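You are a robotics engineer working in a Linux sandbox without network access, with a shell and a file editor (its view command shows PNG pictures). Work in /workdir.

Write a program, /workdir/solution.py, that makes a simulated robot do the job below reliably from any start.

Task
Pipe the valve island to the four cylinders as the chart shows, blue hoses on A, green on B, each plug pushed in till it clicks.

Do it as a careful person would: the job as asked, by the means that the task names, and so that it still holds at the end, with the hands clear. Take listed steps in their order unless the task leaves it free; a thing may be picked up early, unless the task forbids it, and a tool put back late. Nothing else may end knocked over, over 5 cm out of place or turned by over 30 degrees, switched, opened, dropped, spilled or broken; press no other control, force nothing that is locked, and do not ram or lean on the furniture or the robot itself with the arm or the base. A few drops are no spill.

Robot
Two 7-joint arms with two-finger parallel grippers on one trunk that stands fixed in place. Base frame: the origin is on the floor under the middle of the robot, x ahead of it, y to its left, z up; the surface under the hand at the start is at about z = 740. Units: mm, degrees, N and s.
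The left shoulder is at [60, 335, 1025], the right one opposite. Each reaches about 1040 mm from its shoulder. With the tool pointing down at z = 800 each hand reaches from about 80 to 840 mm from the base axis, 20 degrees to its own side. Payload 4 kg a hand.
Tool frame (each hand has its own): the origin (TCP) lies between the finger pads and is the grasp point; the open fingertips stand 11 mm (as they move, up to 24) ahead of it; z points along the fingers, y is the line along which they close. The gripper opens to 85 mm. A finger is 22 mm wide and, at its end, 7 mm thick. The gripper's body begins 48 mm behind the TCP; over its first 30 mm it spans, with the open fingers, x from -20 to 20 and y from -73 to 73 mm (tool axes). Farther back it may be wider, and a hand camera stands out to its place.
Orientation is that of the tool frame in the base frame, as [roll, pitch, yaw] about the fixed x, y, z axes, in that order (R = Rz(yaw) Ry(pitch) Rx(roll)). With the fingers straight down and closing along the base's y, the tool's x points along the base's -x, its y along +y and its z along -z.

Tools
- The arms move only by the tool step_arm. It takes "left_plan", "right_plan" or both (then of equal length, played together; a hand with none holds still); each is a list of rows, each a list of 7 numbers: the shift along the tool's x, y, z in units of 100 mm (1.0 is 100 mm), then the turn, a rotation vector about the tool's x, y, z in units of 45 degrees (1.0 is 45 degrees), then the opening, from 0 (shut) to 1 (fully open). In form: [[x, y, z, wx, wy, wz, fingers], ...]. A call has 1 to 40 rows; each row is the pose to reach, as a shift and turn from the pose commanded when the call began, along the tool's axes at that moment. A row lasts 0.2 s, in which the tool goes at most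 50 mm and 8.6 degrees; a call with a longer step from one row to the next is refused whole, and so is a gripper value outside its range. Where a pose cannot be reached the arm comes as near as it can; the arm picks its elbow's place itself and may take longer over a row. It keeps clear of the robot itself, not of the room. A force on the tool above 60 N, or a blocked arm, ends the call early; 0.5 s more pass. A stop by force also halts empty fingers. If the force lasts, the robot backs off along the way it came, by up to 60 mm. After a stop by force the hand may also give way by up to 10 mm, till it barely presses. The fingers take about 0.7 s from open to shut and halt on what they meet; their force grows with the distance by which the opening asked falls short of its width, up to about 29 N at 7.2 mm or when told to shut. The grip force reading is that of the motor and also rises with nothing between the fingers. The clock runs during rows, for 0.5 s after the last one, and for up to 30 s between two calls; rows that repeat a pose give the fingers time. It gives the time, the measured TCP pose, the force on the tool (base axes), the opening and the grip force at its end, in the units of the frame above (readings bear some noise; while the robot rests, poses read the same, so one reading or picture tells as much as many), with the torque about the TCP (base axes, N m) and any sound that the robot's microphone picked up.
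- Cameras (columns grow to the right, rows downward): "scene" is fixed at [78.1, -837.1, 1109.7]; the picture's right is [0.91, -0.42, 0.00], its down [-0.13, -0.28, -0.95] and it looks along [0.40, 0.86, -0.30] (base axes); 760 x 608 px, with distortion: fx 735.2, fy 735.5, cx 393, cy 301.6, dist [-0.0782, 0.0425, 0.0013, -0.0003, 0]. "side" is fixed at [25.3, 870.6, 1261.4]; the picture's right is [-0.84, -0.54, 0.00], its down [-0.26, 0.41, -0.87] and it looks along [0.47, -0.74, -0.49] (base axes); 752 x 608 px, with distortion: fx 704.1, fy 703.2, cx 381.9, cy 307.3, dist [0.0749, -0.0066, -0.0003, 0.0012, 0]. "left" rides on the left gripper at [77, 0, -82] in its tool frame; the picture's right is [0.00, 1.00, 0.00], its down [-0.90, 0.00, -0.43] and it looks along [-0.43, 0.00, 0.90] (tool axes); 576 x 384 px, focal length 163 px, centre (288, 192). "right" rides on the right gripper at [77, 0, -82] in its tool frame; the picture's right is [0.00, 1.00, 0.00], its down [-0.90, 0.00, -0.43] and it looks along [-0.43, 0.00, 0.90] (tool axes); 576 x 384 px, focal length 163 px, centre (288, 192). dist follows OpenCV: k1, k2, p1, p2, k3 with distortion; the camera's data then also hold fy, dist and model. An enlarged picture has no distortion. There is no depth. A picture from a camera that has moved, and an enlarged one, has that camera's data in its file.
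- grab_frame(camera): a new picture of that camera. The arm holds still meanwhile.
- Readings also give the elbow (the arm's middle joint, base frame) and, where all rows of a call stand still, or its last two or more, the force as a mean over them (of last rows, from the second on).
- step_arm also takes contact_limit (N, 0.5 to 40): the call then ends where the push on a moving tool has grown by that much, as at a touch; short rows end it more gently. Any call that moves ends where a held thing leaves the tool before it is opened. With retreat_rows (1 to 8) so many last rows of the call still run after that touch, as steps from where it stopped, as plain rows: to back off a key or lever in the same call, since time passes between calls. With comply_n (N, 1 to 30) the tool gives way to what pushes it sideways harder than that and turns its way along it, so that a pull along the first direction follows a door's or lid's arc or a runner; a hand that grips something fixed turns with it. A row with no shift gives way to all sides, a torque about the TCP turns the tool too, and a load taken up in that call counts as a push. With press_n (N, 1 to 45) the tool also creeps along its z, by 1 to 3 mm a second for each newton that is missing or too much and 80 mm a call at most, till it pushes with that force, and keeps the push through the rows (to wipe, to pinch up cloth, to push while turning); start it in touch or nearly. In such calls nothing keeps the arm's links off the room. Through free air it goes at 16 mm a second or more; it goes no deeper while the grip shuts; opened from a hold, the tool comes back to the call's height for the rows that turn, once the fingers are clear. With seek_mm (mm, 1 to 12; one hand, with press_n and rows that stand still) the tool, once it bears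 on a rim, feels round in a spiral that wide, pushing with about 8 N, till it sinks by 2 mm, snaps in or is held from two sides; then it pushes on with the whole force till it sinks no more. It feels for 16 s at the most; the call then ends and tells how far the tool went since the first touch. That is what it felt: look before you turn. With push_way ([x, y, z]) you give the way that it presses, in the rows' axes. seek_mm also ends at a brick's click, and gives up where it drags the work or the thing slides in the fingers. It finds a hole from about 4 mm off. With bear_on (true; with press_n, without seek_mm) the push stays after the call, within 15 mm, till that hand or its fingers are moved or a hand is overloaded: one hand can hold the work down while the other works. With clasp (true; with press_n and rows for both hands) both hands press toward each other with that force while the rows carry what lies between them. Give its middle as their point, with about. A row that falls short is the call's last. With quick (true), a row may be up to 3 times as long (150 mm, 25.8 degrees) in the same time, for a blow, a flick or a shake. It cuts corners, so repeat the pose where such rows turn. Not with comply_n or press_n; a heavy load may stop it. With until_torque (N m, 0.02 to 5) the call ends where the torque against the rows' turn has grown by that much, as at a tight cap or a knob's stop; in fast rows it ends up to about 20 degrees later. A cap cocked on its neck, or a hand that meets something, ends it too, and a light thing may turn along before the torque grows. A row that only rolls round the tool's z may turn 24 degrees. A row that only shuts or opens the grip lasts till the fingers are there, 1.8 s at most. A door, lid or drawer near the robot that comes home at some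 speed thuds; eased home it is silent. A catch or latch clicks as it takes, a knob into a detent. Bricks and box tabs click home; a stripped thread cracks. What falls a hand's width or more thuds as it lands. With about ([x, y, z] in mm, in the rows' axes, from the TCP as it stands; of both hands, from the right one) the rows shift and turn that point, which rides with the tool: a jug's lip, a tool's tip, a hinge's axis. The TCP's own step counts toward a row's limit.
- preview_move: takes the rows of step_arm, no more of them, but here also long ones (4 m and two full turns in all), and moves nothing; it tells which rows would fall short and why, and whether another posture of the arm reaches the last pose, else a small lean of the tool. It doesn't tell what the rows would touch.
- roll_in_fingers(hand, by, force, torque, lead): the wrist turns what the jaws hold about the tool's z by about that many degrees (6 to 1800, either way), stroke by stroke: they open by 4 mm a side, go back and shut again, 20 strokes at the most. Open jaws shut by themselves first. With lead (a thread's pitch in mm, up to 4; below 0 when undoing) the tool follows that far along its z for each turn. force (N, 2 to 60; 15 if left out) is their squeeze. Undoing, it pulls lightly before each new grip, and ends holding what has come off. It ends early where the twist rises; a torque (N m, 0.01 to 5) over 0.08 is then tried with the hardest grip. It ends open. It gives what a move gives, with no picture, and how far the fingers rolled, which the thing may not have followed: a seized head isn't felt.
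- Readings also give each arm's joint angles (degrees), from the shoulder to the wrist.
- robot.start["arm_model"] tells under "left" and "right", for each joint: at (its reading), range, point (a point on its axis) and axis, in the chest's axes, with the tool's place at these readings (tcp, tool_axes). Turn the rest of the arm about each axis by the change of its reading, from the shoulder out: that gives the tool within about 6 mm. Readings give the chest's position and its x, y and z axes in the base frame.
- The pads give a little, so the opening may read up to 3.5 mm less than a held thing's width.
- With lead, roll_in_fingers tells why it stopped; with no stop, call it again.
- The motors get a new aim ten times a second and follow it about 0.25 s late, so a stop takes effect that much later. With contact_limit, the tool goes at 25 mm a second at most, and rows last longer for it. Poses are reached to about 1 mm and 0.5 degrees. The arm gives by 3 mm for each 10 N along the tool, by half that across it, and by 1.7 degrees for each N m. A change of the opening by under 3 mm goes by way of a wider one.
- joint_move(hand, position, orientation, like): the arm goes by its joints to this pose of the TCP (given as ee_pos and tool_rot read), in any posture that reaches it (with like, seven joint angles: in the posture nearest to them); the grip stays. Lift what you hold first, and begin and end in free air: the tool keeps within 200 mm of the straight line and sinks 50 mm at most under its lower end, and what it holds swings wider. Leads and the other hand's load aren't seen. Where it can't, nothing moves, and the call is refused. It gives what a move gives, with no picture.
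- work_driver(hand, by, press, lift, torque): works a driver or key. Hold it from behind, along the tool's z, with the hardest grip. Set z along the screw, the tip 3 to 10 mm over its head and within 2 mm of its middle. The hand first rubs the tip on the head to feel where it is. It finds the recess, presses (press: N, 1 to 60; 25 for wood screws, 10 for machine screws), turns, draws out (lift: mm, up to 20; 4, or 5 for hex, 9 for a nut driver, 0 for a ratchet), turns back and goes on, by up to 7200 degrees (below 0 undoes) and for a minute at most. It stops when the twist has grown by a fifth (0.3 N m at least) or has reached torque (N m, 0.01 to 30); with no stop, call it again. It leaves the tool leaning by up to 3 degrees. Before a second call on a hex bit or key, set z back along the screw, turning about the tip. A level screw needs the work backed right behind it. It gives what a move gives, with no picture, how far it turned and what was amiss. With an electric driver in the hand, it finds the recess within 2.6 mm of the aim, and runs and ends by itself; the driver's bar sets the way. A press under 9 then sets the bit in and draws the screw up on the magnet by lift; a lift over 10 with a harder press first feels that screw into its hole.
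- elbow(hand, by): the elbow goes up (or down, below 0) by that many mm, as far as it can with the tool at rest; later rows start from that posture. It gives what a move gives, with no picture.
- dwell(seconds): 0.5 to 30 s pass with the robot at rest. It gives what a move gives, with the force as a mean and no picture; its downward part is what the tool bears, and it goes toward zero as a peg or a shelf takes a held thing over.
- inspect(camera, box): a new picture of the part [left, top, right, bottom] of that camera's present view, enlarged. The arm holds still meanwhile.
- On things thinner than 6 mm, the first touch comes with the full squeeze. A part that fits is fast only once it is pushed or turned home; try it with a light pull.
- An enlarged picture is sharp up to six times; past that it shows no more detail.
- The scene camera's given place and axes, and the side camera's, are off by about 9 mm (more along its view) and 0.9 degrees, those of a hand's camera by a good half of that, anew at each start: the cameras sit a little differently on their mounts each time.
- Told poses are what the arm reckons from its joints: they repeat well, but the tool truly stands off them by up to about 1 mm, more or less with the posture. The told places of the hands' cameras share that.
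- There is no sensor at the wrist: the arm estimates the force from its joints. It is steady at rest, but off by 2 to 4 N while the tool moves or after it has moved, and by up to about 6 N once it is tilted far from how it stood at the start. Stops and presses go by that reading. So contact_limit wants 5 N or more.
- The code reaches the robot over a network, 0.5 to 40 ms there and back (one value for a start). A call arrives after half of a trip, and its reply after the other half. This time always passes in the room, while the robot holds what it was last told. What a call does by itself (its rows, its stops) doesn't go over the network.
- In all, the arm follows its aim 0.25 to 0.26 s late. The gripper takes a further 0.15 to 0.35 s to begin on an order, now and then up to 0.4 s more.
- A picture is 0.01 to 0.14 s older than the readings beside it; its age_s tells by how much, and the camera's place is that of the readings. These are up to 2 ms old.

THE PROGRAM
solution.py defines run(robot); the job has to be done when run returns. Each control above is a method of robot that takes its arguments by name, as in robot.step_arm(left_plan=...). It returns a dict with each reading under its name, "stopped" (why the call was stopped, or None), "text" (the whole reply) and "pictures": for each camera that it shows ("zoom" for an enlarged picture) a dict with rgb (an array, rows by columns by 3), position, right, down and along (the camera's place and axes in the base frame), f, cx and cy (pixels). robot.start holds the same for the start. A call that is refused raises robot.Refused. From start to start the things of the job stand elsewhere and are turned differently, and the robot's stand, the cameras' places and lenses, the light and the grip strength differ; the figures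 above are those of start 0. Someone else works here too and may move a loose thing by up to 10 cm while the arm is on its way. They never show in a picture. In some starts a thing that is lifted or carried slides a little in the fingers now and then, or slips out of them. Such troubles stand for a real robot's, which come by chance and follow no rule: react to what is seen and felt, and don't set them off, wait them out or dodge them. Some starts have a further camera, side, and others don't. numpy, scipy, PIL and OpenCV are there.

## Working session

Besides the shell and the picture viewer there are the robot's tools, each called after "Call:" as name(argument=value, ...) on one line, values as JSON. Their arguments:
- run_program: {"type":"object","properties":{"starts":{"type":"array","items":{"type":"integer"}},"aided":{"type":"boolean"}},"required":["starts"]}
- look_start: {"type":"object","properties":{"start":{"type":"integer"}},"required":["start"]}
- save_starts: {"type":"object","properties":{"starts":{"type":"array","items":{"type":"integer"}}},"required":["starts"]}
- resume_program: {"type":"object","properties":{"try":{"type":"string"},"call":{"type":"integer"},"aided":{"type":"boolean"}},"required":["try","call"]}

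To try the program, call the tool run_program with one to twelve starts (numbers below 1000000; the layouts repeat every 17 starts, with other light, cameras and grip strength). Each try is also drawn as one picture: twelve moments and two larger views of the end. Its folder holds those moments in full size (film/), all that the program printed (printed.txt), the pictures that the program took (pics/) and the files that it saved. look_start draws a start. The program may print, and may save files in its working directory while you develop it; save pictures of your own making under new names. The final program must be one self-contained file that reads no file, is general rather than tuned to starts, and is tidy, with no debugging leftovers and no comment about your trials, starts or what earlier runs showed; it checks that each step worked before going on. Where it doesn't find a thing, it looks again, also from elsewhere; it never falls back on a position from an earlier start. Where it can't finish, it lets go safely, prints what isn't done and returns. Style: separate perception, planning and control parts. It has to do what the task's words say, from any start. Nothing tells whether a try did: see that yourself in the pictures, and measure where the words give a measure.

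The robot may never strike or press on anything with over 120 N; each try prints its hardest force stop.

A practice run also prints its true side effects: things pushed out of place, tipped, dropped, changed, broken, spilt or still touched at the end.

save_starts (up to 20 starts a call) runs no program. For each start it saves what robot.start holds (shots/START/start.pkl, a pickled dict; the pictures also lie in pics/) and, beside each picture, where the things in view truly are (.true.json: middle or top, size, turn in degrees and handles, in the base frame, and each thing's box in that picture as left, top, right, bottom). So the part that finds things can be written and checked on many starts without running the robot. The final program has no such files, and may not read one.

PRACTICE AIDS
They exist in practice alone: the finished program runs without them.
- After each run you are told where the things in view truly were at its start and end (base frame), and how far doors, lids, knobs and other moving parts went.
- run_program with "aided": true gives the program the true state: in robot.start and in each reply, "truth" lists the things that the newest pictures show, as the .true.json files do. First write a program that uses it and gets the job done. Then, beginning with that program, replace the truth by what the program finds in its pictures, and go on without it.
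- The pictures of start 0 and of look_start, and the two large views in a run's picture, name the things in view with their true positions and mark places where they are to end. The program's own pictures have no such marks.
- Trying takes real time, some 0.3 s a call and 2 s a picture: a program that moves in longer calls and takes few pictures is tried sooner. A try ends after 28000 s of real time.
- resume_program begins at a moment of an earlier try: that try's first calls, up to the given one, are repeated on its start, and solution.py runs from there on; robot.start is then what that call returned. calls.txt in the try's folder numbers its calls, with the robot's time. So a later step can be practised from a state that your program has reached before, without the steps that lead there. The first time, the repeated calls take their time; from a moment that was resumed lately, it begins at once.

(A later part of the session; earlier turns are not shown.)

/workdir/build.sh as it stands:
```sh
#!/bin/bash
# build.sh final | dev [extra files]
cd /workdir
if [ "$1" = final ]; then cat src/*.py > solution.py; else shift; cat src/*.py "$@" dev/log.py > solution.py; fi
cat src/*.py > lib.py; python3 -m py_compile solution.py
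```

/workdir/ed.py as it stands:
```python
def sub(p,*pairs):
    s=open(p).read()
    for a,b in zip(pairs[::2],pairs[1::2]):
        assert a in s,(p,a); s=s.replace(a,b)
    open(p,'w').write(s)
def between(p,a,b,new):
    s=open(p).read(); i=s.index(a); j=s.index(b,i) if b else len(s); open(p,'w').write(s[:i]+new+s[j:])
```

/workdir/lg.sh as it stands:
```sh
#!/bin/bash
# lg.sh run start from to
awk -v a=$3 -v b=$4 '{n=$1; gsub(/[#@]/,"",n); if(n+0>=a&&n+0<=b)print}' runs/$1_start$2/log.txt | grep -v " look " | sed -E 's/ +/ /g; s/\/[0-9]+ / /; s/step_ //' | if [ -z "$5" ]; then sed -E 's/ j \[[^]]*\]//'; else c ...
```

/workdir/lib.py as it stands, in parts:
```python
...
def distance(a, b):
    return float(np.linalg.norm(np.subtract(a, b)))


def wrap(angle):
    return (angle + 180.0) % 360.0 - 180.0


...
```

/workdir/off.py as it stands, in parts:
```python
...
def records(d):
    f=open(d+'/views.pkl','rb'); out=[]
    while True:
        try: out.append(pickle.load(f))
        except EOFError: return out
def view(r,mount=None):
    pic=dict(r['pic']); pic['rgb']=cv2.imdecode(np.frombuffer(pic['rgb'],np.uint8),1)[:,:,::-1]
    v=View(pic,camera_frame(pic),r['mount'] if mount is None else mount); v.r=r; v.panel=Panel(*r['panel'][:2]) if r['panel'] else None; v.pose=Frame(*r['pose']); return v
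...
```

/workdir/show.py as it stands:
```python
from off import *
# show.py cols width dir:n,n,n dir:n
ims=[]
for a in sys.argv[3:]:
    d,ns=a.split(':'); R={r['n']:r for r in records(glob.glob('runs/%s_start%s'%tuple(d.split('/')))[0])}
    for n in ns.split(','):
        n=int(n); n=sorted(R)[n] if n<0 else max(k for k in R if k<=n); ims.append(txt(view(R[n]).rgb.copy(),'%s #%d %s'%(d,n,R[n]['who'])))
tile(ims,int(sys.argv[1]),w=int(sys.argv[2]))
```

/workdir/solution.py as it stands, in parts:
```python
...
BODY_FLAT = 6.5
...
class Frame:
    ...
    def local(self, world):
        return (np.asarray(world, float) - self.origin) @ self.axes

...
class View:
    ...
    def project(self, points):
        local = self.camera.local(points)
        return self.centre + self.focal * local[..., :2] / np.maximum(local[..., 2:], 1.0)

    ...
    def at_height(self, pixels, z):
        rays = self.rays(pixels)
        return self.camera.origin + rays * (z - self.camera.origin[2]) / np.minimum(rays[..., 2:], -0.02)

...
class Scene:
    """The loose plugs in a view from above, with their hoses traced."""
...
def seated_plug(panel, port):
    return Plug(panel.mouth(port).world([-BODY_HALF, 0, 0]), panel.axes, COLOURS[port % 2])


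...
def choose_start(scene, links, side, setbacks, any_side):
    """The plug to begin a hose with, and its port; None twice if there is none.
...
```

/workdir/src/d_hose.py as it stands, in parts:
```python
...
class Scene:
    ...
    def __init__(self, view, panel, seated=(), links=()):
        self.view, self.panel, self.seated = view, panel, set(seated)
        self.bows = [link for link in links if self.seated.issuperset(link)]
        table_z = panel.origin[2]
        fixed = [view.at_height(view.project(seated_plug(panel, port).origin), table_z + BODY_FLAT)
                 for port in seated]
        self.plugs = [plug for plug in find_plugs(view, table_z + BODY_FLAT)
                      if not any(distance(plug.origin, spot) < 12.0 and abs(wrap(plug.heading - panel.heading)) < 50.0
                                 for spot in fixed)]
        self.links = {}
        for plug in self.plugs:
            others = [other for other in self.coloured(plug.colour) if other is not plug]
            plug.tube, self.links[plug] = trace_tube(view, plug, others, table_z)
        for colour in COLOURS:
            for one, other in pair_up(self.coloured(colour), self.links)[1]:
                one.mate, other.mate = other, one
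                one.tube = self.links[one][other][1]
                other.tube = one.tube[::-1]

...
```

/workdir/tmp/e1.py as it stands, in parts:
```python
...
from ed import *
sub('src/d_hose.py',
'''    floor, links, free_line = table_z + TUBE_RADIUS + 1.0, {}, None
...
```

View /workdir/tmp/a.png

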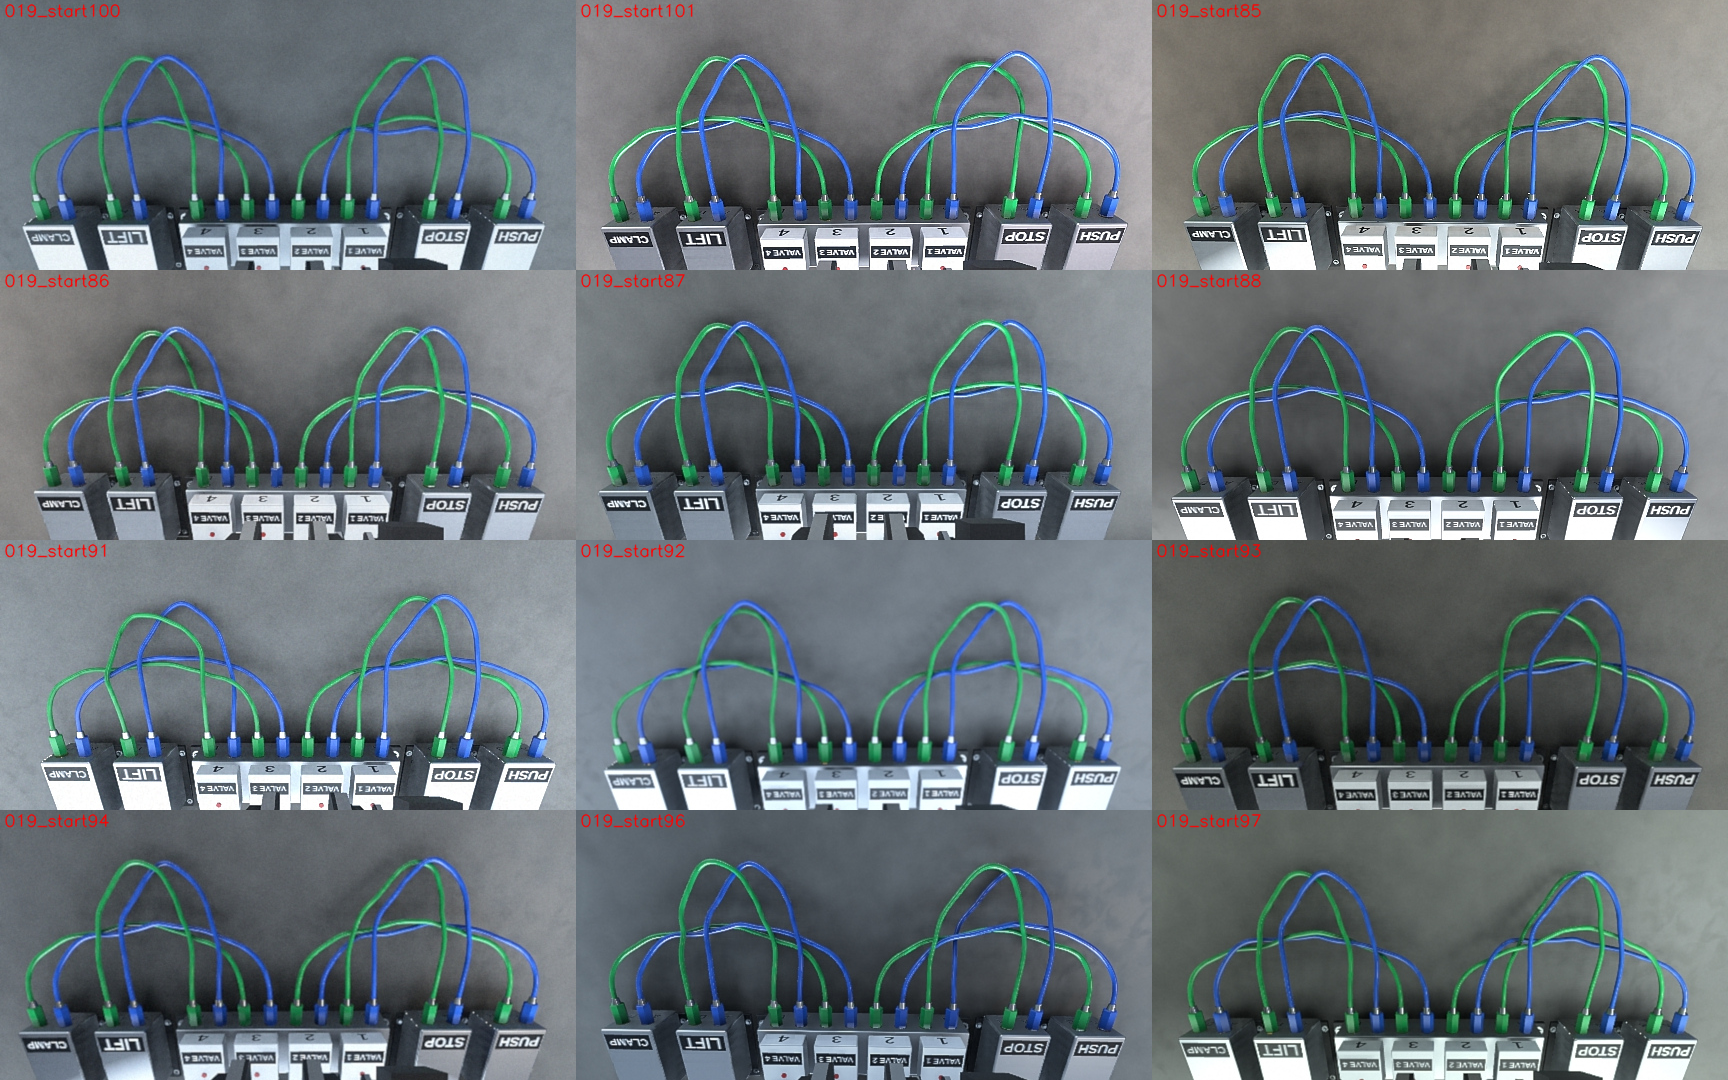

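```bash
cd /workdir; ./lg.sh 019 91 355 425 | grep "^@" | head -16; ./lg.sh 019 91 608 630 | cut -c1-170; ./lg.sh 019 88 165 166;  ./lg.sh 019 97 274 275; ./lg.sh 019 96 160 165; python3 show.py 3 576 019/91:359,362,365,608,626 019/96:165
```

```text
@356 look_over #356 
@356 choose_start (g?<-10.1 -8.6 4.0 h77.8 p0.0>,9) 
@359 look_over #359 
@359 choose_start (b<-10.6 -6.7 6.5 h70.0 p0.0>,10) 
@365 examine (None,#362) 
@368 look_over #368 
@368 choose_start (g?<-7.9 -8.4 4.0 h75.0 p0.0>,9) 
@371 look_over #371 
@371 choose_start (b<-10.5 -6.9 6.5 h73.0 p0.0>,10) 
@377 examine (None,#374) 
@377 plan_shift None 
@380 look_over #380 
@380 choose_start (g?<-9.3 -8.8 4.0 h76.8 p0.0>,9) 
@383 look_over #383 
@383 choose_start (b<-10.7 -7.4 6.5 h72.0 p0.0>,10) 
@389 examine (None,#386) 
 #608 r t882 [ 344.2 -147.9 864.4] [-180 0 -100] F [-0.7 0.2 -0.2] g 20.90 
 #611 r t883 [ 332.8 -224.9 862.6] [-180 0 -100] F [ 1.1 -0.7 -0.5] g 20.90 
@612 examine (g<-151.3 -115.0 7.4 h84.2 p-5.9>,#609) 
@612 plan_shift Shift(g<-160.8 -181.4 3.0 h81.0 p0.0> r3 -> <-193.1 -266.6 4.5 h73.5 p0.0>) 
 #614 r t887 [ 334.5 -214.3 861.9] [180 0 -99] F [-0.2 0.5 -0.8] g 20.90 
@615 find_tube g<-158.8 -181.7 3.0 h81.0 p0.0> 
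 #617 r t889 [ 326.2 -290.8 815.8] [-180 0 -99] F [ 0.6 -0.3 1.1] g 14.70 
 #618 r t891 [ 325. -290.2 782.9] [-180 0 -99] F [-1.3 0.2 1.1] g 14.70 
 #619 r t892 [ 325.7 -290.3 765. ] [-180 0 -99] F [-1.2 0.4 -0.6] g 14.70 
 #620 r t893 [ 325.7 -290.3 765.1] [180 0 -99] F [-0.1 0.3 -1. ] g 3.50 
@620 take True (3.50,[-0.3 -0.3 -0.1],in 0,roll 0 pitch -0)
 #621 r t902 [ 292.3 -375.6 785.8] [-180 0 -106] F [-0.4 0.3 -0.4] g 3.50 
 #622 r t904 [ 291.1 -375.8 767.1] [-180 0 -106] F [-0.7 0.5 -0.8] g 3.50 
 #623 r t905 [ 290.8 -375.8 767.1] [-180 0 -107] F [-0.7 0.9 -0.3] g 30.40 
 #624 r t911 [ 290.6 -374.4 900.5] [-180 0 -107] F [ 0.7 0.5 -2.5] g 30.40 
@624 shift_hose True 
 #626 r t914 [ 401.2 -328.9 1079. ] [ 180 0 -180] F [-2. 0. 0.4] g 20.50 thud 
@627 look_over #627 
@627 choose_start (g<-60.9 -85.9 6.5 h46.4 p0.0>,11) 
 #629 r t917 [ 476. -139. 865.7] [-180 0 -134] F [ 0.4 -0.1 -0.6] g 20.50 
@165 take_plug b<-2.4 -0.0 17.8 h180.0 p-0.0> 
 #166 l t241 [362.2 321. 824.6] [180 0 -91] F [-1.8 0.5 -1.2] g 0.00 stopped in row 2 (left hand): the held thing left the tool
@166 seat False 0
 #274 l t425 [475.3 353.6 832. ] [-180 0 -103] F [ 1.1 -1.5 0.6] g 2.40 
 #275 l t426 [478.4 351.1 830.8] [-180 0 -104] F [-0.3 -0.8 -0.2] g 0.00 stopped in row 3 (left hand): the held thing left the tool
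@275 seat False 0
 #160 l t231 [391.5 383.5 766.1] [ 180 -4 -113] F [-0.7 0.3 -1.2] g 15.10 
 #162 l t233 [391.5 383.5 766.2] [ 180 -4 -113] F [-0.6 0.4 -1.4] g 21.60 
 #163 l t234 [388.6 375.1 766.1] [ 180 -4 -113] F [-1.2 0.1 -0.6] g 21.60 
 #164 l t235 [388.6 375.1 766.1] [ 180 -4 -113] F [-1.4 -0.2 -0.7] g 14.80 
@165 take_plug b<4.8 -0.0 18.2 h180.0 p-0.0> 
@165 seat False 0
@165 plan_shift Shift(b<-88.5 351.7 7.5 h67.7 p-4.6> r8 -> <-141.8 328.9 9.0 h112.7 p0.0>) 
```

View /workdir/tmp/a.png

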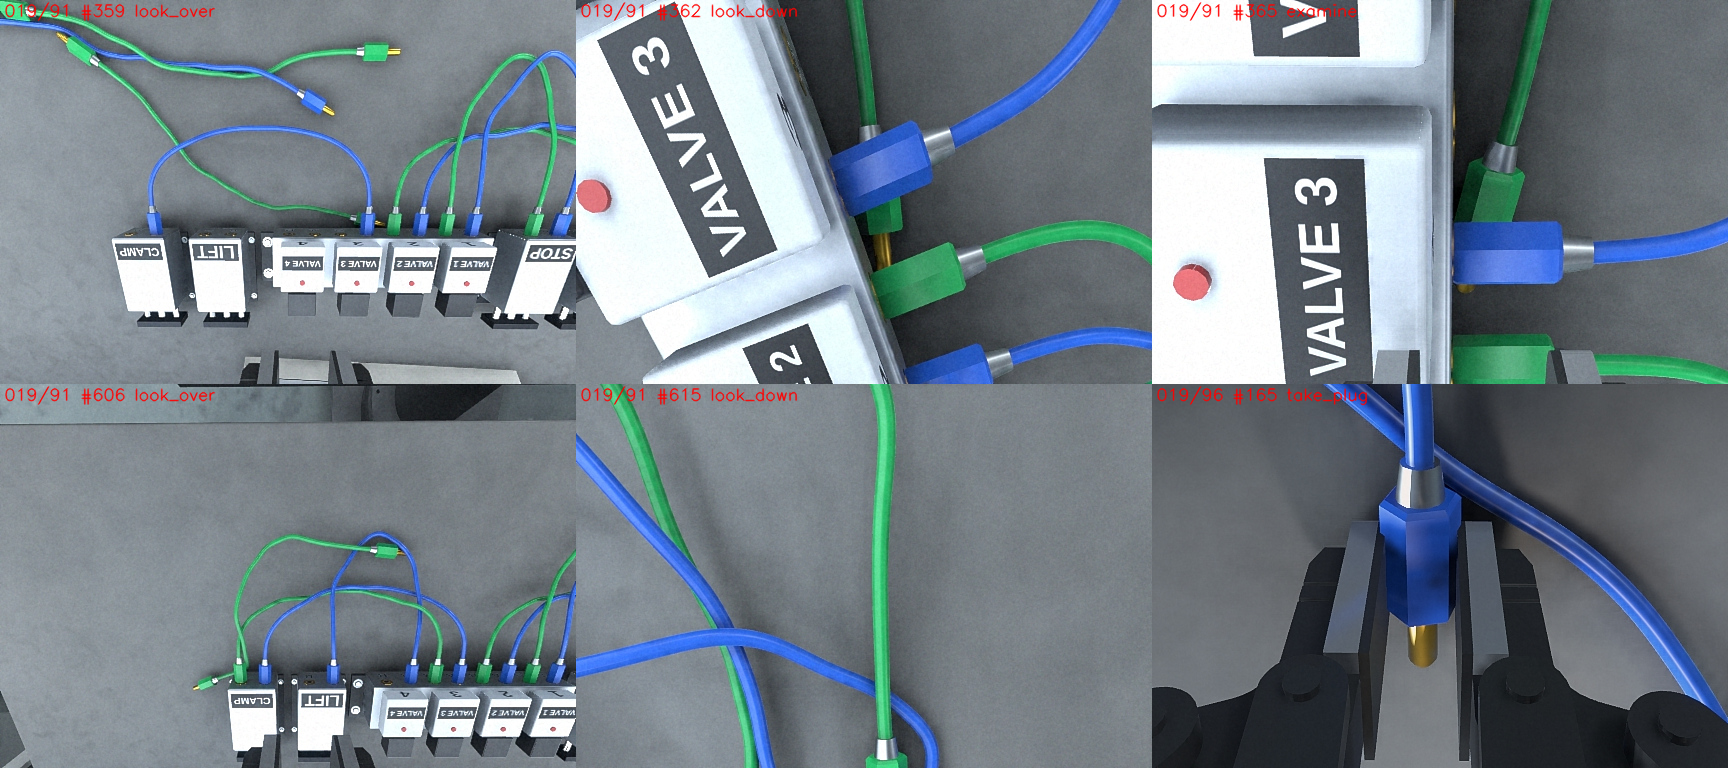

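```bash
cd /workdir && python3 - <<'E'
from ed import *
sub('src/d_hose.py','''                      if not any(distance(plug.origin, spot) < 12.0 and abs(wrap(plug.heading - panel.heading)) < 50.0
                                 for spot in fixed)]''','''                      if all(distance(plug.origin, spot) > 12.0 for spot in fixed)]''')
E
grep -H -E "thud| pop" runs/01[3-9]_*/log.txt | sed -E 's/ +/ /g; s/ j \[[^]]*\]//' | cut -c6-170; echo; cat runs/01[689]_*/log.txt | grep -c "shift_hose True"; ./lg.sh 016 57 355 380 | grep "^@"; ls runs/019_start91/film | tr '\n' ' '; python3 show.py 3 576 019/91:627,630 016/57:358
```

```text
013_start28/log.txt: #539 step_ r t919/1081 [440.4 -64.8 805.8] [-180 0 180] F [-0.9 -1.3 1.5] g 15.10 thud, thud 
013_start31/log.txt: #197 step_ l t289/331 [ 602.4 161.5 1080.2] [-180 0 -180] F [ 0.6 -0.6 0.6] g 20.70 thud 
014_start37/log.txt: #559 step_ r t825/750 [363.4 -77.1 896.3] [-180 0 -94] F [-0.7 -1.5 -1.9] g 30.40 thud, thud 
016_start65/log.txt: #196 step_ l t298/336 [ 602. 161.1 1078.6] [-180 0 -180] F [ 0.7 0.2 -1. ] g 20.70 thud 
016_start65/log.txt: #702 step_ r t856/924 [616.3 -28.8 901.4] [-176 15 -78] F [-0.5 -0.4 -1.6] g 50.30 pop 
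019_start91/log.txt: #626 step_ r t914/960 [ 401.2 -328.9 1079. ] [ 180 0 -180] F [-2. 0. 0.4] g 20.50 thud 

90
@355 look_over #355 
@355 choose_start (g?<-8.2 -7.0 4.0 h81.1 p0.0>,9) 
@358 look_over #358 
@358 choose_start (b<-0.5 -6.9 6.5 h103.4 p0.0>,10) 
@364 examine (None,#361) 
@367 look_over #367 
@367 choose_start (g?<-9.8 -6.1 4.0 h82.1 p0.0>,9) 
@370 look_over #370 
@370 choose_start (b<0.1 -6.4 6.5 h105.5 p0.0>,10) 
@376 examine (None,#373) 
@376 plan_shift None 
@379 look_over #379 
@379 choose_start (g?<-8.7 -6.9 4.0 h81.2 p0.0>,9) 
00_0s.png 01_52s.png 02_94s.png 03_122s.png 04_173s.png 05_245s.png 06_348s.png 07_483s.png 08_665s.png 09_780s.png 10_914s.png 11_1052s.png 
```

View /workdir/tmp/a.png

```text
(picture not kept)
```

```bash
cd /workdir && cat > t17.py <<'E'
from off import *
links=[(4,2),(5,3),(6,0),(7,1),(8,14),(9,15),(10,12),(11,13)]
for d,ns in (('runs/019_start91',(356,359,371)),('runs/016_start57',(355,358,370))):
    R={r['n']:r for r in records(d)}
    for n in ns:
        v=view(R[n]); sc=Scene(v,v.panel,set(range(9))|{14},links)
        spot=v.panel.local(v.at_height(v.project(seated_plug(v.panel,8).origin),v.panel.origin[2]+BODY_FLAT))
        p,port=choose_start(sc,links[5:],-1,[],False)
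        print(n,spot,[(q.colour[0],v.panel.local(q.origin)[:2].round().tolist()) for q in sc.plugs],'->',p.colour,p.seen,v.panel.local(p.origin),port)
E
python3 t17.py
./build.sh final; awk 'length>120' solution.py | wc -l; python3 -m pyflakes solution.py 2>&1 | head; grep -n -i -E "print\(|open\(|truth|trial|debug|pickle|\bstart [0-9]|layout" solution.py; wc -l solution.py
```

```text
356 [3.7 6.9 6.5] [('g', [-213.0, -379.0]), ('g', [-180.0, -322.0]), ('b', [-136.0, -78.0]), ('g', [-180.0, -15.0]), ('b', [-202.0, -441.0])] -> green False [-9.5 -8.7  4. ] 9
359 [-4.8 -5.9  6.5] [('g', [-180.0, -323.0]), ('g', [-180.0, -17.0]), ('b', [-136.0, -79.0]), ('b', [1.0, -7.0])] -> blue True [ 1.3 -7.1  6.5] 10
371 [-4.9 -5.8  6.5] [('g', [-180.0, -323.0]), ('g', [-180.0, -17.0]), ('b', [-136.0, -79.0]), ('b', [-10.0, -7.0])] -> blue True [-10.5  -6.9   6.5] 10
355 [3.9 6.3 6.5] [('g', [-214.0, -379.0]), ('g', [-177.0, -313.0]), ('g', [-179.0, -15.0]), ('b', [-133.0, -77.0]), ('b', [-202.0, -441.0])] -> green False [-9.5 -6.6  4. ] 9
358 [-4.9 -6.9  6.5] [('g', [-179.0, -16.0]), ('b', [-134.0, -79.0]), ('g', [-178.0, -315.0]), ('b', [-0.0, -7.0])] -> blue True [-0.4 -6.8  6.5] 10
370 [-4.6 -6.9  6.5] [('g', [-178.0, -314.0]), ('g', [-179.0, -16.0]), ('b', [-134.0, -79.0]), ('b', [0.0, -6.0])] -> blue True [ 0.2 -6.4  6.5] 10
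0
python3.13: No module named pyflakes
1661:            print("Not done: no hose is fitted, as", "the chart could not be read."
1667:                print(f"Not done: the {COLOURS[b]} hose of valve {valve + 1} is not in the {' or the '.join(ends)}.")
1675:        print(f"Stopped, as the robot refused a move: {refusal}")
1677 solution.py
```

```bash
cd /workdir && python3 t17.py; python3 - <<'E'
import ast,re
s=open('solution.py').read(); t=ast.parse(s)
names=[n.name for n in ast.walk(t) if isinstance(n,(ast.FunctionDef,ast.ClassDef))]+[x.id for n in t.body if isinstance(n,ast.Assign) for x in n.targets]
print([n for n in names if len(re.findall(r'\b%s\b'%n,s))<2])
for f in ast.walk(t):
    if isinstance(f,ast.FunctionDef):
        used={n.id for n in ast.walk(f) if isinstance(n,ast.Name) and isinstance(n.ctx,ast.Load)}
        un=[a.arg for a in f.args.args if a.arg not in used and a.arg!='self']+[n.id for n in ast.walk(f) if isinstance(n,ast.Name) and isinstance(n.ctx,ast.Store) and n.id not in used and n.id!='_']
        if un: print(f.name,un)
E
rm -rf /tmp/src_020; cp -r src /tmp/src_020; md5sum solution.py; ls runs/019_start91 runs/019_start91/pics | head -20; ls runs/019_start91/pics | wc -l; ls runs/019_start91/pics | tail -4
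```

```text
356 [3.7 6.9 6.5] [('g', [-213.0, -379.0]), ('g', [-180.0, -322.0]), ('b', [-136.0, -78.0]), ('g', [-180.0, -15.0]), ('b', [-202.0, -441.0])] -> green False [-9.5 -8.7  4. ] 9
359 [-4.8 -5.9  6.5] [('g', [-180.0, -323.0]), ('g', [-180.0, -17.0]), ('b', [-136.0, -79.0])] -> green False [-9.1 -9.5  4. ] 9
371 [-4.9 -5.8  6.5] [('g', [-180.0, -323.0]), ('g', [-180.0, -17.0]), ('b', [-136.0, -79.0])] -> green False [-9.5 -9.6  4. ] 9
355 [3.9 6.3 6.5] [('g', [-214.0, -379.0]), ('g', [-177.0, -313.0]), ('g', [-179.0, -15.0]), ('b', [-133.0, -77.0]), ('b', [-202.0, -441.0])] -> green False [-9.5 -6.6  4. ] 9
358 [-4.9 -6.9  6.5] [('g', [-179.0, -16.0]), ('b', [-134.0, -79.0]), ('g', [-178.0, -315.0])] -> green False [-10.6  -7.2   4. ] 9
370 [-4.6 -6.9  6.5] [('g', [-178.0, -314.0]), ('g', [-179.0, -16.0]), ('b', [-134.0, -79.0])] -> green False [-10.6  -7.1   4. ] 9
[]
3acbab26222e58898482007c3b625d3f  solution.py
runs/019_start91:
calls.txt
film
film.png
log.txt
pics
printed.txt
solution.py
views.pkl

runs/019_start91/pics:
000_left.json
000_left.png
000_right.json
000_right.png
000_scene.json
000_scene.png
000_side.json
000_side.png
001_left.json
312
771_zoom.json
771_zoom.png
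772_zoom.json
772_zoom.png
```

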